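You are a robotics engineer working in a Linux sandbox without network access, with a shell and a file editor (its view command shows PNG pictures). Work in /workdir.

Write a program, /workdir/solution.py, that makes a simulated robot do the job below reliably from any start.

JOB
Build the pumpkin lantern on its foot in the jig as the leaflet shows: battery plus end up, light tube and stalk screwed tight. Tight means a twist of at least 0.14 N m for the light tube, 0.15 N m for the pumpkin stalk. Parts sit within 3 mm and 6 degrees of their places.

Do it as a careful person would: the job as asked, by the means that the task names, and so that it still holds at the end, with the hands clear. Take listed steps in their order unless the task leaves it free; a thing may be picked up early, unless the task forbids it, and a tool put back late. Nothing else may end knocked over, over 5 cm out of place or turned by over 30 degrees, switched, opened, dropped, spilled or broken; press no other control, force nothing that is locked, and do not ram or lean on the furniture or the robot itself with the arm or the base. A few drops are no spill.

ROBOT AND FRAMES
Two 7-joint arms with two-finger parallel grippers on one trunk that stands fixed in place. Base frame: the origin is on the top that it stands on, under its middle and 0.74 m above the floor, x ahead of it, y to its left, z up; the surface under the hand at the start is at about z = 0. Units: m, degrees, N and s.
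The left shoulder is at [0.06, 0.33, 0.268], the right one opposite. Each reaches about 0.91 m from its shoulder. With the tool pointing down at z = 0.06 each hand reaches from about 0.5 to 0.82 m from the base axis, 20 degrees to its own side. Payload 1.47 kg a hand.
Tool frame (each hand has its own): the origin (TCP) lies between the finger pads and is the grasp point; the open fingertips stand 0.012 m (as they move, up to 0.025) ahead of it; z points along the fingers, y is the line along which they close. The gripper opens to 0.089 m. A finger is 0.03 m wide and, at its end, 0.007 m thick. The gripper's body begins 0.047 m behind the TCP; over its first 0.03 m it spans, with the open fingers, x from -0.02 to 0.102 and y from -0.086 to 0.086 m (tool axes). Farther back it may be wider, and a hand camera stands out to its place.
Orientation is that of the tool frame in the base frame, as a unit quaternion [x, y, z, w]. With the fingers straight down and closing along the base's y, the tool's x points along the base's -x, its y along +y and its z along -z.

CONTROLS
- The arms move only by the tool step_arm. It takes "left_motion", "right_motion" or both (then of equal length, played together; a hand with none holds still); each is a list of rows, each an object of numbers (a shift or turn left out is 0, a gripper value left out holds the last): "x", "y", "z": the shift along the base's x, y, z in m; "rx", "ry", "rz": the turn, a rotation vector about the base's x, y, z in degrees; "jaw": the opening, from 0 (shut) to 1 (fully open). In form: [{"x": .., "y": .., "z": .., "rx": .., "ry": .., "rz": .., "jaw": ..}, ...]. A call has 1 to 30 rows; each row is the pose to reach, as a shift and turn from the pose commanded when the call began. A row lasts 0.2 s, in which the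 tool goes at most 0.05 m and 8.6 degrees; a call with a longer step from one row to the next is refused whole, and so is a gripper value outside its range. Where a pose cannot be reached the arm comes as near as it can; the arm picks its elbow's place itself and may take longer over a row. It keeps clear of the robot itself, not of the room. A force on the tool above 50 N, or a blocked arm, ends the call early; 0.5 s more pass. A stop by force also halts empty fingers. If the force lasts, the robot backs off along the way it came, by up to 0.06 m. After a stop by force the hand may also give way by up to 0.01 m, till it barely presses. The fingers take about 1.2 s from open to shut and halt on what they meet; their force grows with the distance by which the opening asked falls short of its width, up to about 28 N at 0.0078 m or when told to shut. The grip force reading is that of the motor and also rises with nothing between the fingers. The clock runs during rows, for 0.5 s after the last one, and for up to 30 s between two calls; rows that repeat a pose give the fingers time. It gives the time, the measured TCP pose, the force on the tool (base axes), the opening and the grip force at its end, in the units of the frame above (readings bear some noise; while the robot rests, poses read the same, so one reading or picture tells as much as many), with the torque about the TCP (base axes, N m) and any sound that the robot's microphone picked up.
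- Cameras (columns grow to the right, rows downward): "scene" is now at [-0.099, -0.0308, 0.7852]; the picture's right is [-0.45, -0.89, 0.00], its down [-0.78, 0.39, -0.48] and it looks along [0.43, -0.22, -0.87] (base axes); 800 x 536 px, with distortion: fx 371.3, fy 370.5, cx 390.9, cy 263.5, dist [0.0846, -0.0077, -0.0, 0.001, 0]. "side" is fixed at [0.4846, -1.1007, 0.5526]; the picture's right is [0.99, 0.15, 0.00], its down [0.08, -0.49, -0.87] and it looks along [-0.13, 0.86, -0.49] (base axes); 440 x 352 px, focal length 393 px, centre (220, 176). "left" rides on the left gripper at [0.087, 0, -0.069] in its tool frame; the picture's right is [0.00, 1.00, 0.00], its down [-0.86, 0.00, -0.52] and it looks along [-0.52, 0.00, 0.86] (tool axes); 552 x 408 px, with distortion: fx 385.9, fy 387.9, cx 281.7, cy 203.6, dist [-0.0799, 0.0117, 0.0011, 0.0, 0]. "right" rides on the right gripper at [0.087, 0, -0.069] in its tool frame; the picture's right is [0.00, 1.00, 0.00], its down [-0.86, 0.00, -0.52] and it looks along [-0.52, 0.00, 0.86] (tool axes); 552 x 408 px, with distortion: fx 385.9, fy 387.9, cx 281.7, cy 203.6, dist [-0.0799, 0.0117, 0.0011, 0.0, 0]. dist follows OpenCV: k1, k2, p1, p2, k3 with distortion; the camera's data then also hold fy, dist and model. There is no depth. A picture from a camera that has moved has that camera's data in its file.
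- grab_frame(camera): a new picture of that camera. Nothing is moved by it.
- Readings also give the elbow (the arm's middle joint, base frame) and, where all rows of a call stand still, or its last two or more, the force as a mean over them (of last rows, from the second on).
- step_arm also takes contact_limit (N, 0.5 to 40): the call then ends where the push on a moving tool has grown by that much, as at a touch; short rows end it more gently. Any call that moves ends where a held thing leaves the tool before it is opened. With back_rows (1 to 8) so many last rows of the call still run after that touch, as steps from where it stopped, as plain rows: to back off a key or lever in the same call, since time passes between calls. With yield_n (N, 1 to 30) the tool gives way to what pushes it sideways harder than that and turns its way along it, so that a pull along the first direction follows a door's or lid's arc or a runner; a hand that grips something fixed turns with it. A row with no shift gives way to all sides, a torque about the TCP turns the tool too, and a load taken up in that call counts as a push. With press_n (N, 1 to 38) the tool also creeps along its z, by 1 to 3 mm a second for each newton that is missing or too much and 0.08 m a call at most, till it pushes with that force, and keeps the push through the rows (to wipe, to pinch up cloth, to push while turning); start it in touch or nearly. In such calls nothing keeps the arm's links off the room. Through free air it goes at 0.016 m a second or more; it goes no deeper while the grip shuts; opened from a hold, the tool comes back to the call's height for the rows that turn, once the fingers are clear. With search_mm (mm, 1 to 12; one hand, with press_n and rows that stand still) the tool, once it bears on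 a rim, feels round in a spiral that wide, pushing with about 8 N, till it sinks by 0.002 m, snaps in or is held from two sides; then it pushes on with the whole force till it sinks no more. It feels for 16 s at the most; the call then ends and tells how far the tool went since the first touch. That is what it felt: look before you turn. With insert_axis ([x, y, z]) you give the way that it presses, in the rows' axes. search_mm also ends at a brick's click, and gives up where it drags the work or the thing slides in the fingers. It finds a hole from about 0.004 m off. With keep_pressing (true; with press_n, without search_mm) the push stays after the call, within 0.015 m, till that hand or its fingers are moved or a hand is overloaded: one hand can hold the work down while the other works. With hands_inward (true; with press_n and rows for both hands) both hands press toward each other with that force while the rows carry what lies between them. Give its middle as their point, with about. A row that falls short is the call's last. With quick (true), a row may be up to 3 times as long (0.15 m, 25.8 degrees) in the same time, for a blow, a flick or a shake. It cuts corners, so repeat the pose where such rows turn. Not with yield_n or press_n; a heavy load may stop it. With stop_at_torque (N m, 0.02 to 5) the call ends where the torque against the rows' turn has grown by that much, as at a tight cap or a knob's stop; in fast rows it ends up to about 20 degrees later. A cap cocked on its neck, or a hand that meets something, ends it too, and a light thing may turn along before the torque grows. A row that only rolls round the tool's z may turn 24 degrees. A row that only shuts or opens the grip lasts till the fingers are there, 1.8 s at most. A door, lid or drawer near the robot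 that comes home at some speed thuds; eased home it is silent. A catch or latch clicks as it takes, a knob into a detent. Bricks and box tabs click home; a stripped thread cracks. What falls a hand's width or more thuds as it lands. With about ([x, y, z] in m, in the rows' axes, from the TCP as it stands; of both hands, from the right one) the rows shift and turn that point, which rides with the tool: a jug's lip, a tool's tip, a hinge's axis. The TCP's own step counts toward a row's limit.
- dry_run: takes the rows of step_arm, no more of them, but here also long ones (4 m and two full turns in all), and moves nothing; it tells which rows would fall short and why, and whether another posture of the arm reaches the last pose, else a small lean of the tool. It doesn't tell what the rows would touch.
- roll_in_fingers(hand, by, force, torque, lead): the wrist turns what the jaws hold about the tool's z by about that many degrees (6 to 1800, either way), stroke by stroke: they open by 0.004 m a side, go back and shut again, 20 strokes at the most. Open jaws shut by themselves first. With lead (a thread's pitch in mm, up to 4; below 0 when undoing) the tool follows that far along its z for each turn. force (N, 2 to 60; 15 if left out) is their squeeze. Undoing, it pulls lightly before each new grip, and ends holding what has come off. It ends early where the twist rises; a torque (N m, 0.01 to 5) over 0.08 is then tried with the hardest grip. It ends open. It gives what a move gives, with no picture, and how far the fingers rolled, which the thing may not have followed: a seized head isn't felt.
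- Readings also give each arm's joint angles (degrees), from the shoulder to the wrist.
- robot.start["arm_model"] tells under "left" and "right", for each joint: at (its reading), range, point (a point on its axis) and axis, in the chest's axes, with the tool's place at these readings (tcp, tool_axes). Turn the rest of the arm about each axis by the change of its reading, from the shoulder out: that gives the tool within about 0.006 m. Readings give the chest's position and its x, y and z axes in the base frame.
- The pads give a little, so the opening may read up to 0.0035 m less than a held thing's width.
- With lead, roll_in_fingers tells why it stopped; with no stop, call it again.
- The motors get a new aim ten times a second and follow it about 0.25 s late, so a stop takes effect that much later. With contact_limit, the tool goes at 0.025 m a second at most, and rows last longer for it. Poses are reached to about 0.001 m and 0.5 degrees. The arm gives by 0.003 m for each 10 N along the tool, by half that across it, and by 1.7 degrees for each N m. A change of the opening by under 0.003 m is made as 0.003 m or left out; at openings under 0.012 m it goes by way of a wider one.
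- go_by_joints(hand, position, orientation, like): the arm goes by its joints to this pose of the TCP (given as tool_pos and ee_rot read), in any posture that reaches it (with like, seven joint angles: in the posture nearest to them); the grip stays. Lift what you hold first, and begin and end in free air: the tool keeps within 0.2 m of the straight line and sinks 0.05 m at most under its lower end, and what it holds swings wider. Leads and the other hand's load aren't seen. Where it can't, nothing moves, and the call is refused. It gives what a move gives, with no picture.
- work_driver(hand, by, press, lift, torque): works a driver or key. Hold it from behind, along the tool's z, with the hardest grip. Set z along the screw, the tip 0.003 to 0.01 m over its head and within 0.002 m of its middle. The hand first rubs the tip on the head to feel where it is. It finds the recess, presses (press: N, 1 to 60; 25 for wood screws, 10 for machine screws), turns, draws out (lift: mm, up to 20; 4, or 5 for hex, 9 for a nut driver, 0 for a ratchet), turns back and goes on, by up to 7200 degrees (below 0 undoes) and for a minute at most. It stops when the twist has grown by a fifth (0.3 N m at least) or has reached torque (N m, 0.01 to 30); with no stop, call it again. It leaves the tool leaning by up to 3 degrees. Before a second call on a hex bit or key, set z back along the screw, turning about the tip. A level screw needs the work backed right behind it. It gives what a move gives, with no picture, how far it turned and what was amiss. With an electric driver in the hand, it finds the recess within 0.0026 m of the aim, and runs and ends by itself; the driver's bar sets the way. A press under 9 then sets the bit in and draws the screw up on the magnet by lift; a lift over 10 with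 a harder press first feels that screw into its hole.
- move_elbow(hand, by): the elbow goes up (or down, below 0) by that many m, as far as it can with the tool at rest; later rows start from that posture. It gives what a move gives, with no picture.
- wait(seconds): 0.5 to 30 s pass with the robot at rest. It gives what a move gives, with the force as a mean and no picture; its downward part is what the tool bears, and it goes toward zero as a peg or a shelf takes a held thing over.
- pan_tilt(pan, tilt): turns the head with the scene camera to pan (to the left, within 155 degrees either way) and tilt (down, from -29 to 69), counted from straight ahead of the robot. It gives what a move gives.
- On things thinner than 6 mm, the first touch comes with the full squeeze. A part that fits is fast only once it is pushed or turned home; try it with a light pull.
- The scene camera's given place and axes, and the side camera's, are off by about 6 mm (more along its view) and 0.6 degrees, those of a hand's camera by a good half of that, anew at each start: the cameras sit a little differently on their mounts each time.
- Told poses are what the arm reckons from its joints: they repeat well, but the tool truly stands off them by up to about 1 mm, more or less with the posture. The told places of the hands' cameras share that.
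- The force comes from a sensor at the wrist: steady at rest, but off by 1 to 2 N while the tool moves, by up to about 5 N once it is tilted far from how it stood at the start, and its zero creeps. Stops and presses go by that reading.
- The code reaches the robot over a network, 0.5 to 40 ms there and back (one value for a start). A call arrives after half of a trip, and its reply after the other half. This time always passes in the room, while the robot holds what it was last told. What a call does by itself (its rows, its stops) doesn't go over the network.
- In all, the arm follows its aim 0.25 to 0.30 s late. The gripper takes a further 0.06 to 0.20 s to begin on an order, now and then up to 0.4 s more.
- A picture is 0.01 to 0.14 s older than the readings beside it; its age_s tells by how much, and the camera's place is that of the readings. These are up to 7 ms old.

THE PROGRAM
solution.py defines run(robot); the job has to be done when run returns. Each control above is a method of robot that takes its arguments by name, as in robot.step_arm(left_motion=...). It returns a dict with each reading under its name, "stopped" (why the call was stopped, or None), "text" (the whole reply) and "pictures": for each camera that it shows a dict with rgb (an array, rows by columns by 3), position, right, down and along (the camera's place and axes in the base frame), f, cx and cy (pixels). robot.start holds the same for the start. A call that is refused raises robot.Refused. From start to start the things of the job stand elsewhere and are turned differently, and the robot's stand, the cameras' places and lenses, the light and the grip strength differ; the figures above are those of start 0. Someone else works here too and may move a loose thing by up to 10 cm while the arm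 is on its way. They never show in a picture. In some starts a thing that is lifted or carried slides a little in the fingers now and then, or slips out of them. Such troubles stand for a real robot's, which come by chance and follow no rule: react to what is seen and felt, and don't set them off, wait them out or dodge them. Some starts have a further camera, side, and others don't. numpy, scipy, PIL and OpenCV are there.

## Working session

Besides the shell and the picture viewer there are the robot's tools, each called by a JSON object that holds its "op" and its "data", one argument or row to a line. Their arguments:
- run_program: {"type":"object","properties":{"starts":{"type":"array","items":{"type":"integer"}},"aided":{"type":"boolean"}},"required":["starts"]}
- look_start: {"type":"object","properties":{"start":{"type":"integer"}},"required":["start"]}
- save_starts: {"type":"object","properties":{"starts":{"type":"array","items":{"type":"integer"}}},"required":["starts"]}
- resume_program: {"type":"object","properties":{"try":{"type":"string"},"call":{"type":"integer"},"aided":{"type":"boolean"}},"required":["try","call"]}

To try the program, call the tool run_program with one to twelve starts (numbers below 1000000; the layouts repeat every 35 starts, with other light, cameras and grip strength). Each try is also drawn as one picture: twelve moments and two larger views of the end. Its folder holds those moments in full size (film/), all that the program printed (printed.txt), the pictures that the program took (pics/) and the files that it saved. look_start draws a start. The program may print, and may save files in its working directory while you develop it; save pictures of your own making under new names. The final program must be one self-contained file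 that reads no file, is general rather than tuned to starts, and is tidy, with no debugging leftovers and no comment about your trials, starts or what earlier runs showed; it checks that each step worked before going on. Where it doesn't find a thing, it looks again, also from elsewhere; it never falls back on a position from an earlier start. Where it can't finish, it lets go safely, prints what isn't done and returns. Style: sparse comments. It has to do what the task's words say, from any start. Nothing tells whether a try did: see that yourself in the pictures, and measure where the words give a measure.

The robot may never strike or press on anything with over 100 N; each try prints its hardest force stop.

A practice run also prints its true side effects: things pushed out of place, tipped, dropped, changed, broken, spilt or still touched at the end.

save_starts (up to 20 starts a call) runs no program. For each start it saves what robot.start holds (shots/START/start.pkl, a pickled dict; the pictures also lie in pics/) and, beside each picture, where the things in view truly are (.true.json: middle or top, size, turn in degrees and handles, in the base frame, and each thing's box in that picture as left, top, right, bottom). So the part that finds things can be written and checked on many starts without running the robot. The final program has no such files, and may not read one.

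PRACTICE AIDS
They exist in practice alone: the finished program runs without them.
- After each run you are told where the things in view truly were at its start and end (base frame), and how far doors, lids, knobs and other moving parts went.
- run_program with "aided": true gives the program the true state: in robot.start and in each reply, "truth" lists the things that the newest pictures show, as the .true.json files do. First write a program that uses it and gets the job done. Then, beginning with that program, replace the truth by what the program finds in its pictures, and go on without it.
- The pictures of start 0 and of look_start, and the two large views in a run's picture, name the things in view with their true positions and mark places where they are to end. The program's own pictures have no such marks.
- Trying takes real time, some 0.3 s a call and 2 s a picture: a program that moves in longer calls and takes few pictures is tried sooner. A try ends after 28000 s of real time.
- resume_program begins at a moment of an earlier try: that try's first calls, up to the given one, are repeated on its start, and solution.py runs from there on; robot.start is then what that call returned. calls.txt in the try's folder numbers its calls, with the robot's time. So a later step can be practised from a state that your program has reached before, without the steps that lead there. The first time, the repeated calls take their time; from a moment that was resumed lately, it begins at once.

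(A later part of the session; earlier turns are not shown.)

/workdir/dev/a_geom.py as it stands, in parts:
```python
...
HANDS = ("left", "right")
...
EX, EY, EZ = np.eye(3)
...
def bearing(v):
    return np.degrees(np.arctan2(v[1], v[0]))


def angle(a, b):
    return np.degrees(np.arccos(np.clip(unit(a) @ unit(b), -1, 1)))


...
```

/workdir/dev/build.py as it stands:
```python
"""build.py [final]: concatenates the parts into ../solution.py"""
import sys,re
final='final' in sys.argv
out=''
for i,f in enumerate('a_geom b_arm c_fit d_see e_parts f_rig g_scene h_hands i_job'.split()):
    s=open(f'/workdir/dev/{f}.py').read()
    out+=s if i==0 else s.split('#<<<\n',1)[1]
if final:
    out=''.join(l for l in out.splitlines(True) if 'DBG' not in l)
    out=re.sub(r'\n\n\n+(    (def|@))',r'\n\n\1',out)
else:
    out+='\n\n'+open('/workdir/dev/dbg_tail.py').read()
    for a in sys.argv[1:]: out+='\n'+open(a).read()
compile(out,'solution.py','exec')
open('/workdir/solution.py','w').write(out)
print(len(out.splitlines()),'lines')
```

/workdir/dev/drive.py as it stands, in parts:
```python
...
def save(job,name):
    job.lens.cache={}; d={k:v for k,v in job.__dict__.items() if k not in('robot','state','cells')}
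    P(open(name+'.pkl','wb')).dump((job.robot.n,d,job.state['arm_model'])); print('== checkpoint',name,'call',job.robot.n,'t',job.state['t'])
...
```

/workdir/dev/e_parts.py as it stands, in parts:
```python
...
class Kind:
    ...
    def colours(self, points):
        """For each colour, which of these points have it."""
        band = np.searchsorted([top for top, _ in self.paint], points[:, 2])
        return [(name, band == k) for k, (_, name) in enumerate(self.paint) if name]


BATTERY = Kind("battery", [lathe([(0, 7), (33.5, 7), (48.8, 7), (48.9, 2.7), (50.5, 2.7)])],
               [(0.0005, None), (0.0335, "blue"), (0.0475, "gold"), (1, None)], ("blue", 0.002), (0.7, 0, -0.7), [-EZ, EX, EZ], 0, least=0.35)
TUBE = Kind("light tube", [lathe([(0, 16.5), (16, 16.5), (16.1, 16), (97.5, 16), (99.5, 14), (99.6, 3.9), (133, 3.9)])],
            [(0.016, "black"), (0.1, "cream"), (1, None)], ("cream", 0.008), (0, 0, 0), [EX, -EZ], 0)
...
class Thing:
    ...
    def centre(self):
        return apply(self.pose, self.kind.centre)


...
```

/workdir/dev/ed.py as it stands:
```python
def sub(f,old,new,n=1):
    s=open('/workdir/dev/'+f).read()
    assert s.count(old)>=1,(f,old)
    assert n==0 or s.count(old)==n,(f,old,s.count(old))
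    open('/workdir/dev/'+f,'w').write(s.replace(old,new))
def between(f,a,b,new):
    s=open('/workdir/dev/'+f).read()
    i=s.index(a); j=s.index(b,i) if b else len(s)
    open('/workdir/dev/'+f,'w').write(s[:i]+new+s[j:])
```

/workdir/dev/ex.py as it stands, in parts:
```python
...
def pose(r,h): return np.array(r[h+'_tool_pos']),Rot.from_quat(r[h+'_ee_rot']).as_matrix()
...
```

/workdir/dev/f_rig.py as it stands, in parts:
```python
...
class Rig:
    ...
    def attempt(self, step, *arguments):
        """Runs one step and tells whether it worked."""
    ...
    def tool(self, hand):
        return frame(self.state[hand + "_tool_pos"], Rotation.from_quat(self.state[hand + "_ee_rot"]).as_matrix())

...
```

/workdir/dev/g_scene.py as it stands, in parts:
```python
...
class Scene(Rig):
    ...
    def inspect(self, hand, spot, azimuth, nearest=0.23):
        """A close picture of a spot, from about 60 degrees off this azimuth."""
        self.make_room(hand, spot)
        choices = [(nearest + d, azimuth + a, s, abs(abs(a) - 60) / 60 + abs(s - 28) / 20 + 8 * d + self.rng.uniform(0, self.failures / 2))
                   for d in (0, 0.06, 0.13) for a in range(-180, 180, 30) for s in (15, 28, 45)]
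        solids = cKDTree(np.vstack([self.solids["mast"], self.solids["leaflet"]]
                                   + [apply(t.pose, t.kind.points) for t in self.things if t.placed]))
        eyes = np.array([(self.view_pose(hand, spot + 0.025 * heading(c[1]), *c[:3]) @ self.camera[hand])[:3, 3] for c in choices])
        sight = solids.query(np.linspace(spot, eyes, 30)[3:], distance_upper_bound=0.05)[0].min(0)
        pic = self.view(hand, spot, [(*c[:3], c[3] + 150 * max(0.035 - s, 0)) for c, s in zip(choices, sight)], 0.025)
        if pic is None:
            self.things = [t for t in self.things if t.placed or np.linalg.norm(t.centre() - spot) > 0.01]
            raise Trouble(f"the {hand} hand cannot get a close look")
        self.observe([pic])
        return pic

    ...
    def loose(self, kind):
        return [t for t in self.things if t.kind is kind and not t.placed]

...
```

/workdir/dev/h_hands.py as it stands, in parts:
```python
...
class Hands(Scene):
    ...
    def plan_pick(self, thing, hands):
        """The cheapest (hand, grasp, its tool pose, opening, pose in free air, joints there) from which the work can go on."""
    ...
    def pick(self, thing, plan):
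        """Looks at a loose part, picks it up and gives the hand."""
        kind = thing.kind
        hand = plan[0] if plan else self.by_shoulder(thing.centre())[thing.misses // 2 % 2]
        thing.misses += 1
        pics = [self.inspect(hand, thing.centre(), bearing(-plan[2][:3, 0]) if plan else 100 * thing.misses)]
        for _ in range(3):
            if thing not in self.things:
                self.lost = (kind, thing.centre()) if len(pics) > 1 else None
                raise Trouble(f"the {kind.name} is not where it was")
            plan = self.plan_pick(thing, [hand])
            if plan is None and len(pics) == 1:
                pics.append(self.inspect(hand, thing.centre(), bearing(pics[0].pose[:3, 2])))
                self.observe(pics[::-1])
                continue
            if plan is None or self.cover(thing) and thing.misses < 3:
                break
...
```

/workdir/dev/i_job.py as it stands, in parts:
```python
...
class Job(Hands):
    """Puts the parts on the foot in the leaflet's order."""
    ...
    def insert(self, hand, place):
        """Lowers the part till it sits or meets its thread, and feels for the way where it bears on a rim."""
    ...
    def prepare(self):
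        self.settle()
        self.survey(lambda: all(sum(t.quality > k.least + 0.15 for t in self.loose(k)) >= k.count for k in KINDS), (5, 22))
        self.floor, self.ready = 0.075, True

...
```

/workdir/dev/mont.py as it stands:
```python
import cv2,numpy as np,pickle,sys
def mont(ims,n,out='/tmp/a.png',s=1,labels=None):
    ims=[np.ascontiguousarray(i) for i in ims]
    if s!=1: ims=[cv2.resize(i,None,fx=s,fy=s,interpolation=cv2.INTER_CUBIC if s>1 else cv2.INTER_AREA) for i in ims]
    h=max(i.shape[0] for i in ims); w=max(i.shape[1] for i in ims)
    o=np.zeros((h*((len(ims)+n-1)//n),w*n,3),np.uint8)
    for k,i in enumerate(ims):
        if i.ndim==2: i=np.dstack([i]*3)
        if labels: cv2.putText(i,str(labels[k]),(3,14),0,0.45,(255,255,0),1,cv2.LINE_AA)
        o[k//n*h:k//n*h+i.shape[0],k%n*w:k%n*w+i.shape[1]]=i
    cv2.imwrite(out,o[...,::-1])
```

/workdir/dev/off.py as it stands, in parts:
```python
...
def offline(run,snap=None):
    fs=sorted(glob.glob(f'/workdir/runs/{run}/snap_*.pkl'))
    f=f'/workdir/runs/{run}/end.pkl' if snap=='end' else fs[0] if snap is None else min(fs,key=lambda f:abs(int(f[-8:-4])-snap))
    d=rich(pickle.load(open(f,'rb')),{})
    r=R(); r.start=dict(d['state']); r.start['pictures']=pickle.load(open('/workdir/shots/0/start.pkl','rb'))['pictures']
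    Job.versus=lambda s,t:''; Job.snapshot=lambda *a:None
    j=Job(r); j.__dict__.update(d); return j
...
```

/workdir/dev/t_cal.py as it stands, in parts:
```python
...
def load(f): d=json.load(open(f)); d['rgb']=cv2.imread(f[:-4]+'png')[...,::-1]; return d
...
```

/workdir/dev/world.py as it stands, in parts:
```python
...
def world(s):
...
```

{"op": "resume_program", "data": {
  "try": "064_start3021",
  "call": 1
}}

```text
start 3021: the program ran to its end; ended at 1211 s after 748 calls; force stops 0; side effects: none; picture: runs/070_start3021/film.png
truly, at the start (base frame, m): battery middle [0.156, 0.172, 0.025], turned -55.0 degrees; pumpkin lobe middle [0.149, -0.134, 0.019], turned -4.0 degrees; pumpkin lobe middle [0.249, 0.381, 0.019], turned 154.0 degrees; pumpkin lobe middle [0.227, 0.31, 0.019], turned -37.0 degrees; pumpkin lobe middle [0.33, -0.443, 0.019], turned 132.0 degrees; pumpkin lobe middle [0.201, 0.074, 0.019], turned 147.0 degrees; pumpkin lobe middle [0.161, -0.019, 0.019], turned -158.0 degrees; pumpkin crown middle [0.417, 0.27, 0.012], turned 93.0 degrees; pumpkin leaf middle [0.512, -0.29, 0.004], turned -137.0 degrees; light tube middle [0.388, -0.074, 0.016], turned -75.0 degrees; pumpkin stalk middle [0.054, -0.22, 0.016], turned -134.0 degrees; lantern leaflet middle [0.604, 0.014, 0.133], turned -87.0 degrees; lantern foot middle [0.28, -0.05, 0.016], turned -90.0 degrees
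truly, at the end (base frame, m): battery middle [0.156, 0.172, 0.025], turned -55.0 degrees; pumpkin lobe middle [0.149, -0.134, 0.019], turned -4.0 degrees; pumpkin lobe middle [0.249, 0.381, 0.019], turned 154.0 degrees; pumpkin lobe middle [0.227, 0.31, 0.019], turned -37.0 degrees; pumpkin lobe middle [0.33, -0.443, 0.019], turned 132.0 degrees; pumpkin lobe middle [0.201, 0.074, 0.019], turned 147.0 degrees; pumpkin lobe middle [0.161, -0.019, 0.019], turned -158.0 degrees; pumpkin crown middle [0.417, 0.27, 0.012], turned 93.0 degrees; pumpkin leaf middle [0.512, -0.29, 0.004], turned -137.0 degrees; light tube middle [0.603, -0.176, 0.019], turned 175.0 degrees; pumpkin stalk middle [0.054, -0.22, 0.016], turned -134.0 degrees; lantern foot middle [0.28, -0.05, 0.016], turned -90.0 degrees; lantern leaflet middle [0.606, 0.045, 0.133], turned -88.0 degrees
add: the battery is not where it was
add: the battery is not where it was
add: the battery is not where it was
add: the battery is not where it was
add: no loose light tube was found
add: no loose light tube was found
add: the light tube is not where it was
add: no loose light tube was found
add: no loose light tube was found
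```

```bash
cd /workdir; cut -c1-220 runs/070_start3021/log.txt | grep -v "forces\|tighten" | head -70; cat runs/064_start3021/printed.txt
```

```text
[26] fingers 0.04784672109302549 0.996875
[26] cal left 5 0.96 [1.23 1.85 6.81] [ 0.11 -0.01 -0.04] [279.2  -49.9   -0.13] 29.905976619030444
[46] fingers 0.0619777422534813 1.0
[46] cal right 5 0.96 [1.18 0.77 2.54] [ 0.1  -0.09 -0.09] [279.56 -50.51  -0.09] 29.868833176191004
[116] TROUBLE add the battery is not where it was | pick:1832 < fetch:2159 < add:2469
[184] TROUBLE add the battery is not where it was | pick:1832 < fetch:2159 < add:2469
[249] TROUBLE add the battery is not where it was | pick:1832 < fetch:2159 < add:2469
[313] TROUBLE add the battery is not where it was | pick:1832 < fetch:2159 < add:2469
[326] pick light tube right q0.80 d0.8 a0.4 tilt30 w0.032 False [ 0.4  -0.07  0.02] [ 6.36 15.  ] 
[330] grip right 0.0324 28.5
[332] stage right [[ 0.08  1.    0.04  0.6 ]
 [ 0.86 -0.09  0.5  -0.22]
 [ 0.5  -0.   -0.87  0.04]
 [ 0.    0.    0.    1.  ]]
[348] None (np.float64(0.0005038681629610291), np.float64(0.6209497148769869))
[366] look_for light tube [ 0.6  -0.19  0.01] 3 []
[426] look_for light tube [ 0.28 -0.05  0.04] 3 []
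[448] look_for light tube [0.15 0.68 0.01] 3 []
[471] look_for light tube [-0.03 -0.73  0.01] 3 []
[483] look_for light tube [ 0.15 -0.72  0.01] 3 []
[531] look_for light tube [ 0.28 -0.05  0.04] 3 []
[545] look_for light tube [-0.06  0.63  0.01] 3 []
[554] look_for light tube [-0.12  0.33  0.01] 3 []
[559] refused right [ 75. -38. -20. 152.  23.  83.   0.] [113. -54. -44. 177.  45.  91.  -2.]
[560] refused right [ 91. -45. -29. 165.  35.  88.  -2.] [113. -54. -44. 177.  45.  91.  -2.]
[562] refused right [102. -50. -36. 171.  40.  89.  -2.] [113. -54. -44. 177.  45.  91.  -2.]
[572] look_for light tube [-0.11 -0.14  0.01] 3 []
[572] TROUBLE add no loose light tube was found | find:1588 < fetch:2158 < add:2469
[633] look_for light tube [ 0.28 -0.05  0.04] 3 []
[657] look_for light tube [0.17 0.68 0.01] 3 []
[675] look_for light tube [0.17 0.62 0.01] 3 []
[692] look_for light tube [0.67 0.25 0.01] 3 []
[738] look_for light tube [ 0.28 -0.05  0.04] 3 []
[751] look_for light tube [ 0.12 -0.7   0.01] 3 []
[766] look_for light tube [0.54 0.29 0.01] 3 []
[766] TROUBLE add no loose light tube was found | find:1588 < fetch:2158 < add:2469
[787] TROUBLE add the light tube is not where it was | pick:1832 < fetch:2159 < add:2469
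[849] look_for light tube [ 0.28 -0.05  0.04] 3 []
[866] look_for light tube [ 0.16 -0.73  0.01] 3 []
[890] look_for light tube [0.17 0.62 0.01] 3 []
[912] look_for light tube [-0.11 -0.74  0.01] 3 []
[955] look_for light tube [ 0.28 -0.05  0.04] 3 []
[970] look_for light tube [0.2  0.66 0.01] 3 []
[982] look_for light tube [0.67 0.24 0.01] 3 []
[998] look_for light tube [0.26 0.25 0.01] 3 []
[998] TROUBLE add no loose light tube was found | find:1588 < fetch:2158 < add:2469
[1065] look_for light tube [ 0.28 -0.05  0.04] 3 []
[1087] look_for light tube [0.17 0.62 0.01] 3 []
[1103] look_for light tube [0.14 0.68 0.01] 3 []
[1120] look_for light tube [ 0.19 -0.7   0.01] 3 []
[1165] look_for light tube [ 0.28 -0.05  0.04] 3 []
[1178] look_for light tube [0.66 0.25 0.01] 3 []
[1192] look_for light tube [0.2  0.66 0.01] 3 []
[1211] look_for light tube [0.26 0.25 0.01] 3 []
[1211] TROUBLE add no loose light tube was found | find:1588 < fetch:2158 < add:2469
add: the battery is not where it was
add: the battery is not where it was
The lantern is built.
```

View /workdir/runs/070_start3021/film.png

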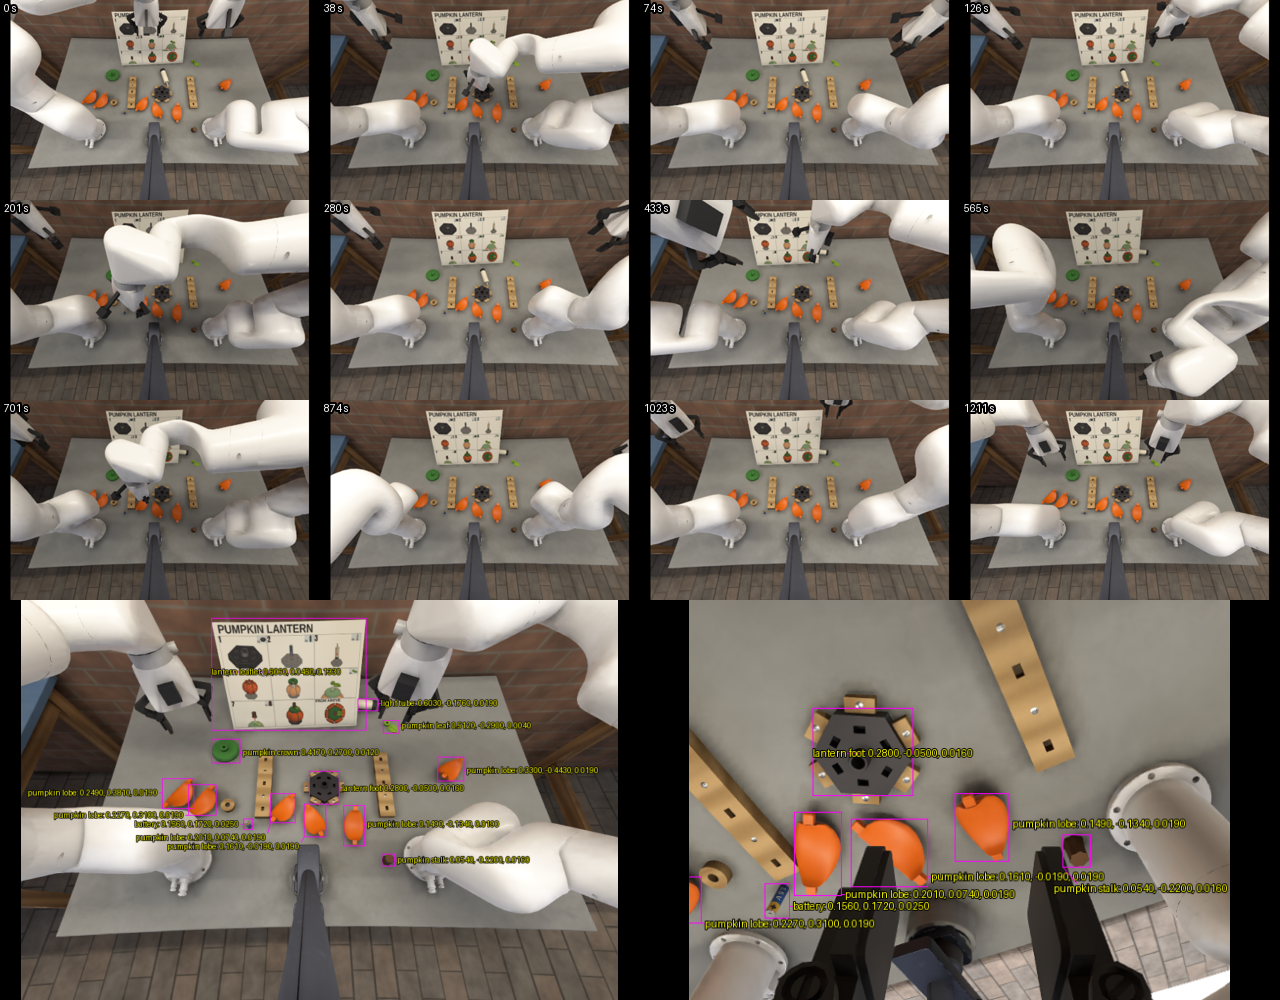

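```bash
cd /workdir/dev; cat > /tmp/t9.py <<'E'
import sys; sys.path.insert(0,'/workdir/dev')
from off import *
for t in (116,184,249,313):
    j=offline('070_start3021',t)
    print(t,[(x.kind.name,x.centre().round(3),round(x.quality,2)) for x in j.things if x.kind is BATTERY], [(d[1].round(2),round(d[2],2)) for d in j.doubts if d[0] is BATTERY], [(l[0],l[1]) for l in j.LOG])
E
python3 /tmp/t9.py; cd ../runs/070_start3021; python3 - <<'E'
import json,glob,numpy as np
calls={int(l.split()[0]):l.split()[1] for l in open('calls.txt')}
for f in sorted(glob.glob('pics/*.json'))[:70]:
    d=json.load(open(f)); p=np.array(d['position']); a=np.array(d['along']); b=np.array([0.156,0.172,0.025])-p
    u=d['cx']+d['f']*b@d['right']/(b@a); v=d['cy']+d['f']*b@d['down']/(b@a)
    print(f[5:-5],(p-a*p[2]/a[2]).round(2)[:2],round(np.linalg.norm(b),2),(round(u),round(v)) if 0<u<552 and 0<v<408 else '')
E
```

```text
116 [] [] []
184 [] [] []
249 [] [] []
313 [] [] []
001_scene [ 0.25 -0.  ] 0.81 (309, 301)
002_left [0.6  0.03] 0.43 
003_right [ 0.56 -0.25] 0.59 
004_scene [ 0.25 -0.  ] 0.81 (309, 301)
006_left [0.6  0.03] 0.43 
008_right [ 0.56 -0.25] 0.59 
013_left [ 0.28 -0.04] 0.3 
017_left [ 0.28 -0.05] 0.2 
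021_left [ 0.27 -0.05] 0.35 
024_left [ 0.28 -0.05] 0.41 
028_left [ 0.28 -0.05] 0.36 
033_right [ 0.28 -0.05] 0.38 
036_right [ 0.28 -0.05] 0.39 
040_right [ 0.28 -0.05] 0.25 
043_right [ 0.28 -0.05] 0.33 
047_right [ 0.28 -0.05] 0.44 
051_right [0.71 0.03] 0.43 
055_right [ 0.31 -0.24] 0.61 
059_right [ 0.41 -0.43] 0.9 
064_right [0.14 0.03] 0.4 (401, 126)
070_right [-0.03 -0.5 ] 0.8 
077_right [0.34 0.12] 0.38 (336, 15)
083_left [0.16 0.47] 0.48 
088_left [0.06 0.1 ] 0.43 (383, 253)
092_left [0.37 0.33] 0.47 (534, 181)
097_right [0.19 0.16] 0.22 (282, 163)
105_right [ 0.31 -0.24] 0.61 
108_right [ 0.41 -0.43] 0.9 
113_right [0.15 0.03] 0.4 (399, 125)
119_right [-0.03 -0.5 ] 0.8 
125_right [0.34 0.12] 0.38 (336, 15)
131_left [0.16 0.47] 0.48 
136_left [0.06 0.1 ] 0.43 (384, 252)
139_left [0.36 0.33] 0.47 (532, 178)
144_right [0.19 0.17] 0.22 (282, 163)
149_right [ 0.31 -0.24] 0.61 
152_right [ 0.4  -0.43] 0.9 
157_right [0.15 0.03] 0.4 (398, 125)
163_right [-0.03 -0.5 ] 0.8 
168_right [0.34 0.12] 0.38 (335, 14)
174_left [0.16 0.47] 0.48 
179_left [0.06 0.1 ] 0.43 (383, 253)
182_left [0.36 0.33] 0.47 (534, 179)
187_right [0.19 0.17] 0.22 (282, 164)
191_right [ 0.31 -0.25] 0.61 
194_right [ 0.4  -0.43] 0.9 
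199_right [0.15 0.03] 0.4 (400, 125)
204_right [-0.03 -0.5 ] 0.8 
210_right [0.34 0.12] 0.38 (335, 15)
215_left [0.16 0.47] 0.48 
220_left [0.06 0.1 ] 0.43 (383, 253)
223_left [0.37 0.33] 0.47 (535, 180)
228_right [0.18 0.16] 0.22 (282, 165)
232_right [ 0.42 -0.09] 0.32 
238_right [ 0.41 -0.07] 0.38 
257_right [ 0.6  -0.16] 0.75 
260_right [ 0.6  -0.16] 0.75 
263_right [ 0.6  -0.16] 0.74 
268_right [ 0.31 -0.24] 0.61 
271_right [ 0.11 -0.13] 0.52 (542, 321)
274_right [ 0.4  -0.43] 0.9 
279_right [0.34 0.12] 0.47 (115, 252)
284_right [-0.03 -0.5 ] 0.8 
287_left [0.36 0.44] 0.61 
293_left [-0.07  0.22] 0.45 
297_right [ 0.23 -0.06] 0.4 
300_right [ 0.27 -0.1 ] 0.33 
303_right [ 0.27 -0.1 ] 0.33 
310_left [0.14 0.65] 0.66 
313_left [0.17 0.66] 0.65 
```

```bash
cd /workdir; python3 - <<'E'
from PIL import Image
fs=['runs/070_start3021/pics/%s.png'%n for n in ['064_right','088_left','092_left','097_right']]
W=Image.new('RGB',(1104,816))
for i,f in enumerate(fs):
    W.paste(Image.open(f).convert('RGB'),((i%2)*552,(i//2)*408))
W.save('/tmp/a.png')
E
sed -n '/^def runpic/,$p' dev/off.py; sed -n '/^def agreement/,$p' dev/e_parts.py
```

```text
def runpic(j,run,n,width=0.0):
    import json
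    f=glob.glob(f'/workdir/runs/{run}/pics/{n:03d}_*.png')[0]; d=json.load(open(f[:-3]+'json')); d['rgb']=cv2.imread(f)[...,::-1]; h=f[:-4].split('_')[-1]
    p=Picture(d); p.hand=h; p.tool=p.told@inv(j.camera[h]); p.pose=p.told@j.mount[h]; block_boxes(p,p.tool,hand_boxes(width)[:6])
    t=table_tone(p); u=np.median(j.tones[h],0); p.tone=u/u[1]*(u if t is None else t)[1]; return p
def runpics(run,t0,t1):
    ts={int(l.split()[0]):float(l.split()[1]) for l in open(f'/workdir/runs/{run}/calls.txt') if l[0].isdigit()}
    ns=sorted(int(os.path.basename(f).split('_')[0]) for f in glob.glob(f'/workdir/runs/{run}/pics/*.png'))
    return [n for n in ns if t0<=ts.get(n,-1)<=t1]
if __name__=='__main__':
    j=offline(sys.argv[1],int(sys.argv[2]) if len(sys.argv)>2 else None); fits(j,int(sys.argv[3]) if len(sys.argv)>3 else 4)
    for t in j.things: print(t.kind.name,t.centre(),f'q{t.quality:.2f} s{t.shown:.2f}',t.placed,t.misses)
def agreement(kind, pics, poses):
    """For many poses: the share of the near side that is in view, the share of that in the right colour, and its area."""
    poses = np.asarray(poses)
    points, normals = kind.points[kind.probes], kind.normals[kind.probes]
    right, seen, near, area = np.zeros((4, len(poses)))
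    for pic in pics:
        T = (inv(pic.pose) @ poses).transpose(0, 2, 1)
        local = points @ T[:, :3, :3] + T[:, 3:, :3]
        px = pic.lens(local)
        facing = np.maximum(-((normals @ T[:, :3, :3]) * unit(local)).sum(2), 0)
        clear = pic.inside(px) & (sample(cover_depth(pic, kind), px) > np.linalg.norm(local, axis=2)) & (local[..., 2] > 0.02)
        area += (facing * clear).mean(1) / len(pics)
        for name, which in kind.colours(points):
            weight = np.minimum(3 * facing[:, which], 1) / np.sqrt(which.sum())
            right += (weight * clear[:, which] * sample(soft(pic, name), px[:, which])).sum(1)
            seen += (weight * clear[:, which]).sum(1)
            near += weight.sum(1)
    return seen / (near + 1e-6), right / (seen + 1e-6), area


def missed(thing, pics, least):
    """Whether the pictures show the part's place with less than this share of its colours."""
    seen, right, _ = agreement(thing.kind, pics, [thing.pose])
    return seen[0] > 0.25 and right[0] < least


def likeness(kind, pics, poses):
    seen, right, _ = agreement(kind, pics, poses)
    return seen * right + 0.6 * (1 - seen)


def support(kind, pics, poses):
    """Unlike the likeness, this grows with the area that a pose explains."""
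    _, right, area = agreement(kind, pics, poses)
    return 3 * area * (2 * right - 1)


def moved(T, about, d):
    """The pose after a small motion d that is given in the frame about."""
    return about @ twist(d) @ inv(about) @ T


def shaken(kind, pics, T, about, sigma, rng, rounds=4, judge=likeness):
    """The pose near T whose colours agree best, by a narrowing random search."""
    mean, sigma = np.zeros(6), np.asarray(sigma, float)
    width = sigma
    for _ in range(rounds):
        d = mean + rng.normal(size=(250, 6)) * width
        steps = np.tile(np.eye(4), (len(d), 1, 1))
        steps[:, :3, :3], steps[:, :3, 3] = Rotation.from_rotvec(d[:, 3:]).as_matrix(), d[:, :3]
        score = judge(kind, pics, about @ steps @ inv(about) @ T) - 0.003 * ((d / sigma) ** 2).sum(1)
        best = d[np.argsort(-score)[:20]]
        mean, width = best.mean(0), best.std(0) + 0.05 * sigma
    return moved(T, about, mean)


def fit(kind, pics, T, about, sigma, reaches=(8, 5, 3, 2, 1.5)):
    """Lays the outline on the pictures' edges; sigma is the freedom in the frame about. Gives a Thing.

    The pose is that of the first picture's hand; the other hand may see it a little shifted."""
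    total, start, sigma = np.zeros(9), T, np.r_[sigma, [0.001] * 3]

    def poses(d):
        pose = moved(start, about, d[:6])
        return {pic: pose if pic.hand == pics[0].hand else shifted(pose, d[6:]) for pic in pics}

    for reach in reaches:
        seen, count = [], 0
        for pic, T in poses(total).items():
            points, normal = kind.outline(pic, T)
            if not len(points):
                continue
            px = pic.project(apply(T, points))
            clear = sample(cover_depth(pic, kind), px + normal) > np.linalg.norm(apply(T, points) - pic.pose[:3, 3], axis=1) + 0.002
            offset, strength = find_edges(contrast(pic, kind), px, normal, reach)
            good = strength > 0.04
            for name, which in kind.colours(points):
                if len(kind.paint) == 1:
                    rough, fall = find_edges(soft(pic, name), px[which], normal[which], reach + 1.5)
                    good[which] &= fall > 0.15
                    offset[which] = rough if reach > 3 else offset[which]
            count += clear.sum()
            seen.append((pic, *[v[good & clear] for v in (points, normal, px + offset[:, None] * normal)]))
        if sum(len(s[1]) for s in seen) < 8:
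            return Thing(kind, start)

        def residuals(x):
            pose = poses(total + x)
            return np.concatenate([((pic.project(apply(pose[pic], points)) - at) * normal).sum(1) for pic, points, normal, at in seen])

        x, left = solve(residuals, sigma, total, max(0.4, reach / 3))
        total = total + x
    T = moved(start, about, total[:6])
    shown, right, _ = agreement(kind, pics, [T])
    thing = Thing(kind, T, np.exp(-(left / 1.2) ** 2).sum() / count * min(1, right[0] / 0.8))
    thing.shown = shown[0]
    return thing


def freedom(kind, T, views):
    """How far a part at rest may differ from the pose T, in the base's axes."""
    askew = min(abs(angle(T[:3, 2], EZ) - angle(rest[:3, 2], EZ)) for rest in kind.rests) > 3
    spin = 0.3 if kind.symmetry or askew or abs(T[2, 2]) < 0.9 else 1e-4
    lean = (0.12 if views > 1 else 0.03) if kind is LOBE or askew else 0.01 if abs(T[2, 2]) < 0.9 else 0.002
    return np.array([0.01, 0.01, 0.008 if views > 1 else 0.002, lean, lean, spin])


def refit(kind, pics, T):
    thing = fit(kind, pics, T, frame(apply(T, kind.centre)), freedom(kind, T, len(pics)))
    sunk = -apply(thing.pose, kind.shape.vertices)[:, 2].min()
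    thing.pose = shifted(thing.pose, np.clip(sunk, 0, 0.002) * EZ)
    return thing


def without(pic, kind, things):
    """The picture in which the well-known parts of this kind count as cover."""
    other = copy.copy(pic)
    other.parts, other.cache = dict(pic.parts), {k: v for k, v in pic.cache.items() if k != ("cover", kind)}
    for thing in things:
        if thing.kind is kind and not thing.placed and thing.quality > 0.65:
            other.parts[kind.name] = other.parts.get(kind.name, 0) | grown(kind.shape.mask(pic, thing.pose), 5)
    return other


def locate(kind, pics, pixel, rng, credit, aloft):
    """The pose that best explains the patch at this pixel of the first picture: a resting one, or one aloft if allowed."""
    ticks = np.linspace(-0.45, 0.45, 5) * kind.radius
    shifts = np.stack(np.meshgrid(ticks, ticks, [0]), -1).reshape(-1, 3)
    guesses = []
    for order, rest in enumerate(kind.rests):
        period = kind.symmetry if abs(rest[2, 2]) > 0.99 else 360
        for lift in (0, 0.018) if len(pics) > 1 or kind is LOBE else (0,):
            spot = pics[0].on_plane([pixel], apply(rest, kind.centre)[2] + lift)[0]
            poses = np.array([[flat(*spot[:2], yaw, lift) @ rest] * len(shifts) for yaw in np.arange(0, period + 0.1, 15)])
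            poses[..., :3, 3] += shifts
            poses = poses.reshape(-1, 4, 4)
            weight = 3 if len(pics) == 1 else 1
            odds = 0.04 * order * weight + 3 * lift * (weight - 1)
            score = likeness(kind, pics, poses) - odds / 3 - lift
            best = poses[score.argmax()]
            guesses.append((score.max(), odds, best))
            long = 0 if kind is LEAF else 2
            opposed = poses[:, :3, long] @ best[:3, long] < -0.7
            if opposed.any():
                guesses.append((score[opposed].max(), odds, poses[opposed][score[opposed].argmax()]))
    guesses.sort(key=lambda g: -g[0])
    found = [(-1, Thing(kind, guesses[0][2]))]
    for score, odds, T in guesses[:6]:
        best = max(f[0] for f in found)
        if score > max(0.5, guesses[0][0] - (0.15 if best > 0.7 else 0.3)) and best < 0.88:
            about, sigma = frame(apply(T, kind.centre)), freedom(kind, T, len(pics))
            T = shaken(kind, pics, T, about, np.minimum(sigma, [kind.radius / 8] * 3 + [0.12] * 3), rng, 3)
            thing = refit(kind, pics, T)
            found.append((credit(thing) - odds, thing))
    if aloft and len(pics) > 1 and max(f[0] for f in found) < 0.62:
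        thing = locate_aloft(kind, pics, pixel, rng)
        if thing.quality > 0.5:
            found.append((credit(thing) - 0.08, thing))
    return max(found, key=lambda f: f[0])[1]


def locate_aloft(kind, pics, pixel, rng):
    """The same at any height and in any attitude, from two pictures."""
    def size(pic):
        return kind.radius * pic.focal[0] / np.linalg.norm(spot + 0.04 * EZ - pic.pose[:3, 3])

    spot = pics[0].on_plane([pixel], 0)[0]
    patch = np.argwhere(unexplained(pics[0], kind))[:, ::-1]
    for _ in range(3):
        pixel = np.vstack([pixel, patch[np.linalg.norm(patch - pixel, axis=1) < size(pics[0])]]).mean(0)
    ray = np.vstack([pics[0].on_plane([pixel], z) for z in np.arange(0.005, 0.18, 0.003)])
    blurred, px = cv2.GaussianBlur(unexplained(pics[1], kind), (0, 0), 0.3 * size(pics[1])), pics[1].project(ray)
    match = sample(blurred, px) * pics[1].inside(px)
    if match.max() < 0.1:
        return Thing(kind, frame(spot))
    painted = kind.points[dict(kind.colours(kind.points))[kind.mark[0]]].mean(0)
    poses = np.array([frame(ray[match.argmax()] - R @ painted, R) for R in Rotation.random(1500, rng).as_matrix()])
    score, sigma, found = support(kind, pics, poses), np.repeat([kind.radius / 6, 0.25], 3), []
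    for _ in range(6):
        T = poses[score.argmax()]
        score[(poses[:, :3, 2] @ T[:3, 2] > 0.85) & ((poses[:, :3, 0] @ T[:3, 0] > 0.8) | (kind.symmetry < 360))] = -9
        T = shaken(kind, pics, T, frame(apply(T, kind.centre)), sigma, rng, 5, support)
        found.append(fit(kind, pics, T, frame(apply(T, kind.centre)), sigma))
    return max(found, key=lambda t: t.quality + 0.1 * t.shown)
```

View /tmp/a.png

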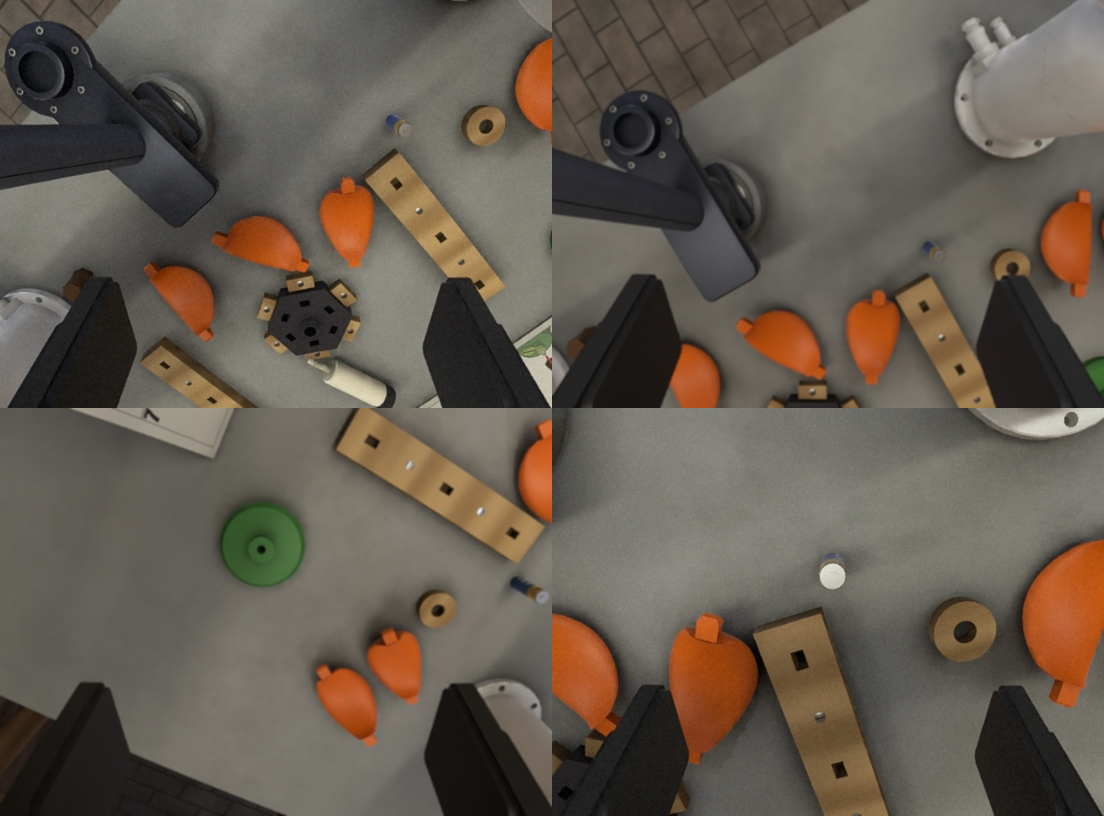

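```bash
cd /workdir/dev; cp g_scene.py ../bak/g_scene_v1.py; python3 - <<'E'
from ed import sub
sub('g_scene.py','''        choices = [(nearest + d, azimuth + a, s, abs(abs(a) - 60) / 60 + abs(s - 28) / 20 + 8 * d + self.rng.uniform(0, self.failures / 2))
                   for d in (0, 0.06, 0.13) for a in range(-180, 180, 30) for s in (15, 28, 45)]
''','''        # From above, a standing battery shows none of its colours.
        steep = 0.65 + 5 * any(np.linalg.norm(t.centre() - spot) < 0.02 for t in self.loose(BATTERY))
        choices = [(nearest + d, azimuth + a, s, abs(abs(a) - 60) / 60 + cost + 8 * d + self.rng.uniform(0, self.failures / 2))
                   for d in (0, 0.06, 0.13) for a in range(-180, 180, 30) for s, cost in ((15, steep), (28, 0), (45, 0.85))]
''')
sub('h_hands.py','''if len(pics) > 1 else None''','''if len(pics) > 1 or not self.loose(kind) else None''')
E
cat > /tmp/t9.py <<'E'
import sys; sys.path.insert(0,'/workdir/dev')
from world import *
class Stop(Exception): pass
for s in range(35):
    j=world(s); t=j.loose(BATTERY)[0]
    p=j.plan_pick(t,HANDS)
    if not p: print(s,'no plan'); continue
    h=p[0]
    def pic(hand):
        C=j.tool(hand)@j.camera[hand]; v=t.centre()-C[:3,3]; print(s,hand,round(angle(v,-EZ)),round(np.linalg.norm(v),2),round(angle(t.pose[:3,2],EZ)),end=' | '); raise Stop
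    j.picture=pic
    try: j.inspect(h,t.centre(),bearing(-p[2][:3,0]))
    except Stop: pass
    except Trouble as e: print(s,e)
E
python3 /tmp/t9.py; grep -h "not where" ../runs/06[2-5]*/printed.txt | sort | uniq -c; cat ../runs/06[2-5]*/printed.txt | sort | uniq -c | sort -rn
```

```text
0 left 22 0.22 0 | 1 left 22 0.22 0 | 2 left 40 0.21 0 | 3 left 22 0.22 0 | 4 left 22 0.22 0 | 5 right 22 0.22 0 | 6 right 22 0.22 0 | 7 left 22 0.22 0 | 8 right 22 0.22 0 | 9 right 22 0.22 0 | 10 left 22 0.22 0 | 11 left 40 0.21 0 | 12 left 22 0.22 0 | 13 left 22 0.22 0 | 14 left 23 0.28 0 | 15 left 22 0.22 0 | 16 left 22 0.22 0 | 17 left 22 0.22 0 | 18 left 22 0.22 0 | 19 right 23 0.28 0 | 20 left 22 0.22 0 | 21 right 22 0.22 0 | 22 right 22 0.22 0 | 23 left 22 0.22 0 | 24 right 22 0.22 0 | 25 left 22 0.22 0 | 26 left 22 0.22 0 | 27 left 22 0.22 0 | 28 left 22 0.22 0 | 29 left 22 0.22 0 | 30 left 22 0.22 0 | 31 right 22 0.22 0 | 32 left 22 0.22 0 | 33 left 22 0.22 0 | 34 right 22 0.22 0 |       3 add: the battery is not where it was
      1 add: the crown is not where it was
      1 add: the light tube is not where it was
     31 The lantern is built.
     19 add: no way was found to grip the light tube
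      5 add: the lobe does not go into its place
      5 add: no way was found to grip the lobe
      3 add: the lobe slipped out of the right hand
      3 add: the lobe slipped out of the left hand
      3 add: the lobe has slid in the right hand
      3 add: the light tube slipped out of the right hand
      3 add: the battery is not where it was
      2 add: the lobe has slid in the left hand
      1 add: the right hand closed to 0 mm, not 32 mm
      1 add: the right hand closed to 0 mm, not 12 mm
      1 add: the lobe is not seen in the right hand
      1 add: the light tube is not where it was
      1 add: the left hand closed to 0 mm, not 12 mm
      1 add: the leaf slipped out of the right hand
      1 add: the crown is not where it was
      1 Not done: the light tube is not on; the lobe is not on; the crown is not on; the leaf is not on; the stalk is not on; the leaf is not set straight
```

```bash
cd /workdir/dev; awk '$2>345 && $2<362' ../runs/070_start3021/calls.txt; cat > /tmp/r.py <<'E'
def run(robot):
    st = dict(pickle.load(open('/workdir/shots/11/start.pkl', 'rb'))); st.update(robot.start)
    st['pictures'] = {h: robot.grab_frame(camera=h)['pictures'][h] for h in HANDS}
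    class W:
        start = st
        def __getattr__(s, k): return getattr(robot, k)
    job = Job(W()); job.prepare()
    for kind in (BATTERY, TUBE):
        for k in range(4):
            if job.attempt(job.add, kind): break
            job.failures += 1; job.attempt(job.recover)
        job.failures = 0
E
python3 build.py /tmp/r.py
```

```text
211 348.5 s step_arm
212 349.6 s step_arm
213 350.9 s step_arm
214 352.2 s step_arm
215 353.2 s step_arm
216 357.6 s go_by_joints
217 359.7 s go_by_joints
218 360.8 s wait
219 360.8 s grab_frame
2594 lines
```

{"op": "resume_program", "data": {
  "try": "070_start3021",
  "call": 218
}}

```text
start 3021: the program ran to its end; ended at 886 s after 260 calls; force stops 0; side effects: none; picture: runs/071_start3021/film.png
truly, at the start (base frame, m): battery middle [0.156, 0.172, 0.025], turned -55.0 degrees; pumpkin lobe middle [0.149, -0.134, 0.019], turned -4.0 degrees; pumpkin lobe middle [0.249, 0.381, 0.019], turned 154.0 degrees; pumpkin lobe middle [0.227, 0.31, 0.019], turned -37.0 degrees; pumpkin lobe middle [0.33, -0.443, 0.019], turned 132.0 degrees; pumpkin lobe middle [0.201, 0.074, 0.019], turned 147.0 degrees; pumpkin lobe middle [0.161, -0.019, 0.019], turned -158.0 degrees; pumpkin crown middle [0.417, 0.27, 0.012], turned 93.0 degrees; pumpkin leaf middle [0.512, -0.29, 0.004], turned -137.0 degrees; light tube middle [0.388, -0.074, 0.016], turned -75.0 degrees; pumpkin stalk middle [0.054, -0.22, 0.016], turned -134.0 degrees; lantern leaflet middle [0.604, 0.014, 0.133], turned -87.0 degrees; lantern foot middle [0.28, -0.05, 0.016], turned -90.0 degrees
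truly, at the end (base frame, m): battery middle [0.28, -0.05, 0.029], turned -129.0 degrees; pumpkin lobe middle [0.149, -0.134, 0.019], turned -4.0 degrees; pumpkin lobe middle [0.249, 0.381, 0.019], turned 154.0 degrees; pumpkin lobe middle [0.227, 0.31, 0.019], turned -37.0 degrees; pumpkin lobe middle [0.33, -0.443, 0.019], turned 132.0 degrees; pumpkin lobe middle [0.201, 0.074, 0.019], turned 147.0 degrees; pumpkin lobe middle [0.161, -0.019, 0.019], turned -158.0 degrees; pumpkin crown middle [0.417, 0.27, 0.012], turned 93.0 degrees; pumpkin leaf middle [0.512, -0.29, 0.004], turned -137.0 degrees; light tube middle [0.28, -0.05, 0.085], turned 80.0 degrees; pumpkin stalk middle [0.054, -0.22, 0.016], turned -134.0 degrees; lantern foot middle [0.28, -0.05, 0.016], turned -92.0 degrees; lantern leaflet middle [0.608, 0.045, 0.133], turned -86.0 degrees
add: the right hand met something: stopped in row 4 (right hand): the force on the tool changed by as much as was asked; the commanded pose now lies on the row's line, as far along as the tool got
add: the right hand met something: stopped in row 4 (right hand): the force on the tool changed by as much as was asked; the commanded pose now lies on the row's line, as far along as the tool got
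add: the light tube has slid in the left hand
```

```bash
cd /workdir; cut -c1-220 runs/071_start3021/log.txt | grep -v "forces\|tighten" | head -70
```

```text
[389] fingers 0.04901264512794398 0.996875
[389] cal left 5 0.97 [0.09 0.92 6.44] [-0.07  0.25 -0.15] [279.23 -50.    -0.09] 30.100875383133623
[412] fingers 0.3448293390440923 0.625
[412] cal right 5 0.53 [ 11.1   -8.06 -14.83] [-0.07  0.26 -0.33] [283.24 -53.15  -0.02] 28.891632490995935
[476] pick battery right q0.63 d20.4 a0.0 tilt0 w0.014 True [0.14 0.17 0.01] [15.   11.66] 
[485] pick battery right q0.63 d0.0 a0.0 tilt0 w0.014 True [0.14 0.17 0.01] [ 3.55 13.68] 
[494] TROUBLE add the right hand met something: stopped in row 4 (right hand): the force on the tool changed by as much as was asked; the commanded pose now lies on the row's line, as far along as the tool got | close_in
[516] pick battery left q0.66 d3.9 a0.0 tilt20 w0.014 True [0.16 0.17 0.02] [15. 15.] 
[526] grip left 0.0137 27.6
[532] held battery left ['l'] q0.93 s0.95 [ 0.41 -0.32  0.39] [ 0.4  -1.83 -0.33] 
[537] down left [ 1.1  -0.09 26.91] F [0.  0.5 0.8] M [-0.05  0.03  0.01] 0.0137 True []
[538] rest left [-0.1   0.29 26.71] F [ 0.2  0.2 -0.1] M [-0.05 -0.01  0.01] 0.0137 False []
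[558] felt left [-0.17  0.45 -1.18] F [-0.6 -2.5  6.8] M [-0.16  0.02  0.  ] 0.0137 False ['the left tool went since the first touch: [0.0002, 0.0017, -0.0001]']
[559] down left [ 0.01  0.19 -1.09] F [ 0.5 -0.2  1.3] M [-0.06  0.01  0.01] 0.0137 True []
[560] rest left [-0.09  0.39 -1.09] F [ 0.  -0.3  0.7] M [-0.06  0.01  0.01] 0.0137 False []
[566] yaws [] -89.9
[566] review [('battery', 0.78)]
[612] pick light tube right q0.55 d1.4 a0.4 tilt0 w0.032 False [ 0.59 -0.19  0.02] [4.03 5.47] 
[618] TROUBLE add the right hand met something: stopped in row 4 (right hand): the force on the tool changed by as much as was asked; the commanded pose now lies on the row's line, as far along as the tool got | close_in
[628] pick light tube right q0.66 d3.7 a0.3 tilt30 w0.032 False [ 0.6  -0.19  0.01] [4.02 6.99] 
[634] grip right 0.0324 28.0
[634] draw out 0.05351474673144488
[660] held light tube right ['l', 'r'] q0.51 s0.98 [-9.56  1.28  2.  ] [-0.69  0.06 -0.06] 
[664] held light tube right ['l', 'r'] q0.46 s0.98 [-7.36  1.26  0.2 ] [-1.75  0.47  0.42] 
[668] grip left 0.0317 27.3
[686] held light tube left ['l', 'r'] q0.53 s0.90 [-9.85  0.33 15.58] [-1.02  4.44  0.26] 
[686] TROUBLE add the light tube has slid in the left hand | bring:2226 < add:2474
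[705] held light tube left ['l', 'r'] q0.52 s0.85 [10.62 -1.35 -1.21] [ 0.48 -7.53 -1.3 ] 
[723] pick light tube left q0.78 d0.3 a0.1 tilt0 w0.032 True [0.43 0.47 0.05] [15. 15.] 
[728] grip left 0.0317 27.6
[740] held light tube left ['l', 'r'] q0.45 s0.82 [ 0.4  -0.4   0.78] [-0.22  0.57 -0.05] 
[746] down left [-0.09  0.2   8.04] F [ 0.4 -0.3  0.5] M [-0.01  0.03 -0.02] 0.0311 True []
[747] rest left [-0.22  0.06  8.34] F [1.  0.4 1.3] M [-0.07  0.03 -0.01] 0.0311 False []
[812] roll left [ -0.21  -0.95 121.49] F [ 0.3  0.3 -0.1] M [-0.06  0.01  0.01] 0.0472 False ['fingers rolled: 980.0', 'strokes: 6']
[837] stopped roll_in_fingers the twist at the wrist rose to the torque asked for
[837] roll left [  0.39  -0.25 121.29] F [-0.3  0.4 -0.3] M [-0.08 -0.08  0.01] 0.0464 True ['fingers rolled: 84.0', 'strokes: 3']
[857] proud -0.06931713211572044 True
[869] foot left 2 0.99 [ 0.09 -0.1   0.03] -2.0934973453860484
[886] foot right 2 0.55 [0.96 0.07 0.05] 1.3518941580329726
```

```bash
cd /workdir/dev; python3 build.py final; cp ../solution.py final_v2.txt; diff final_v1.txt final_v2.txt; python3 -m pyflakes ../solution.py 2>/dev/null; grep -n "DBG\|log(\|pickle\|open(" ../solution.py; awk '{ if (length($0)>m) m=length($0) } END {print m}' ../solution.py
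```

```text
2472 lines
1178a1179,1182
>         if self.held[hand]:
>             # A part that slips on a wide swing may land out of reach.
>             way = arm.tool(np.linspace(self.joints(hand), q, 5).reshape(-1, 7))[:, :3, 3].reshape(5, -1, 3)
>             cost += 15 * np.maximum(np.linalg.norm(way - np.linspace(way[0], way[-1], 5), axis=2).max(0) - 0.08, 0)
1180a1185,1199
>     def route(self, hand, q, space, plain):
>         """Joint waypoints to this posture, or None. With a part in the hand, a detour stays as near to the foot as it can."""
>         def exposure(path):
>             steps = np.vstack([np.linspace(a, b, 12) for a, b in zip([here, *path], path)])
>             way = self.arms[hand].tool(steps)[:, :3, 3]
>             out = np.linalg.norm(way[1:] - self.solids["foot"].mean(0), axis=1)
>             return np.linalg.norm(np.diff(way, axis=0), axis=1) @ (1 + 40 * np.maximum(out - 0.3, 0))
> 
>         here = self.joints(hand)
>         path = space.route(here, q, self.rng, plain)
>         for _ in range(6):
>             if path and len(path) > 1 and self.held[hand] and exposure(path) > 1.5:
>                 path = min(path, space.route(here, q, self.rng, False) or path, key=exposure)
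>         return path
> 
1185c1204
<             path = space.route(self.joints(hand), q, self.rng, plain=not attempt)
---
>             path = self.route(hand, q, space, not attempt)
1511,1512c1530,1533
<         choices = [(nearest + d, azimuth + a, s, abs(abs(a) - 60) / 60 + abs(s - 28) / 20 + 8 * d + self.rng.uniform(0, self.failures / 2))
<                    for d in (0, 0.06, 0.13) for a in range(-180, 180, 30) for s in (15, 28, 45)]
---
>         # From above, a standing battery shows none of its colours.
>         steep = 0.65 + 5 * any(np.linalg.norm(t.centre() - spot) < 0.02 for t in self.loose(BATTERY))
>         choices = [(nearest + d, azimuth + a, s, abs(abs(a) - 60) / 60 + cost + 8 * d + self.rng.uniform(0, self.failures / 2))
>                    for d in (0, 0.06, 0.13) for a in range(-180, 180, 30) for s, cost in ((15, steep), (28, 0), (45, 0.85))]
1624c1645,1646
<                         + leaning((35, 55, -35), 8, 65, False) + lying((90, -90), 4.5, 45) + lying((45, 135), 14, 55))
---
>                         + leaning((35, 55, -35), 8, 65, False) + lying((90, -90), 4.5, 45) + lying((45, 135), 14, 55)
>                         + lying((105, 120, 135, 150, -105, -120), 11, 14, 8.0))
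1775a1798,1806
>     def draw_out(self, hand):
>         """Draws a held part that reaches into the leaflet's open side clear of it."""
>         thing, tool = self.held[hand], inv(self.leaflet) @ self.tool(hand)
>         x, y, _ = apply(tool @ thing.pose, thing.kind.points).T
>         side = np.sign(tool[0, 3])
>         depth = np.max(0.225 - side * x, initial=0, where=abs(y) < 0.095)
>         if abs(tool[0, 3]) > 0.2 and depth > 0.005:
>             self.line(hand, shifted(self.tool(hand), 0.004 * EZ + side * depth * self.leaflet[:3, 0]), 0.005, contact_limit=6)
> 
1784c1815
<                 self.lost = (kind, thing.centre()) if len(pics) > 1 else None
---
>                 self.lost = (kind, thing.centre()) if len(pics) > 1 or not self.loose(kind) else None
1816a1848
>                     self.draw_out(hand)
1921c1953
<         for chunk in np.split(order, range(150, len(order), 150)):
---
>         for chunk in np.split(order, range(400, len(order), 400)):
636:    bright = np.log(cv2.GaussianBlur((pic.rgb / pic.tone).min(2).astype(np.float32), (0, 0), 1.2) + 0.05)
714:    bright, found = np.log(cv2.GaussianBlur(image, (0, 0), 1) + 0.03), []
1485:                    self.doubts.append((kind, spot[0], abs(np.log(area))))
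1519:                chosen = self.go(hand, goals[best], -6 * np.log(gain[best])) if best and not found() else None
142
```

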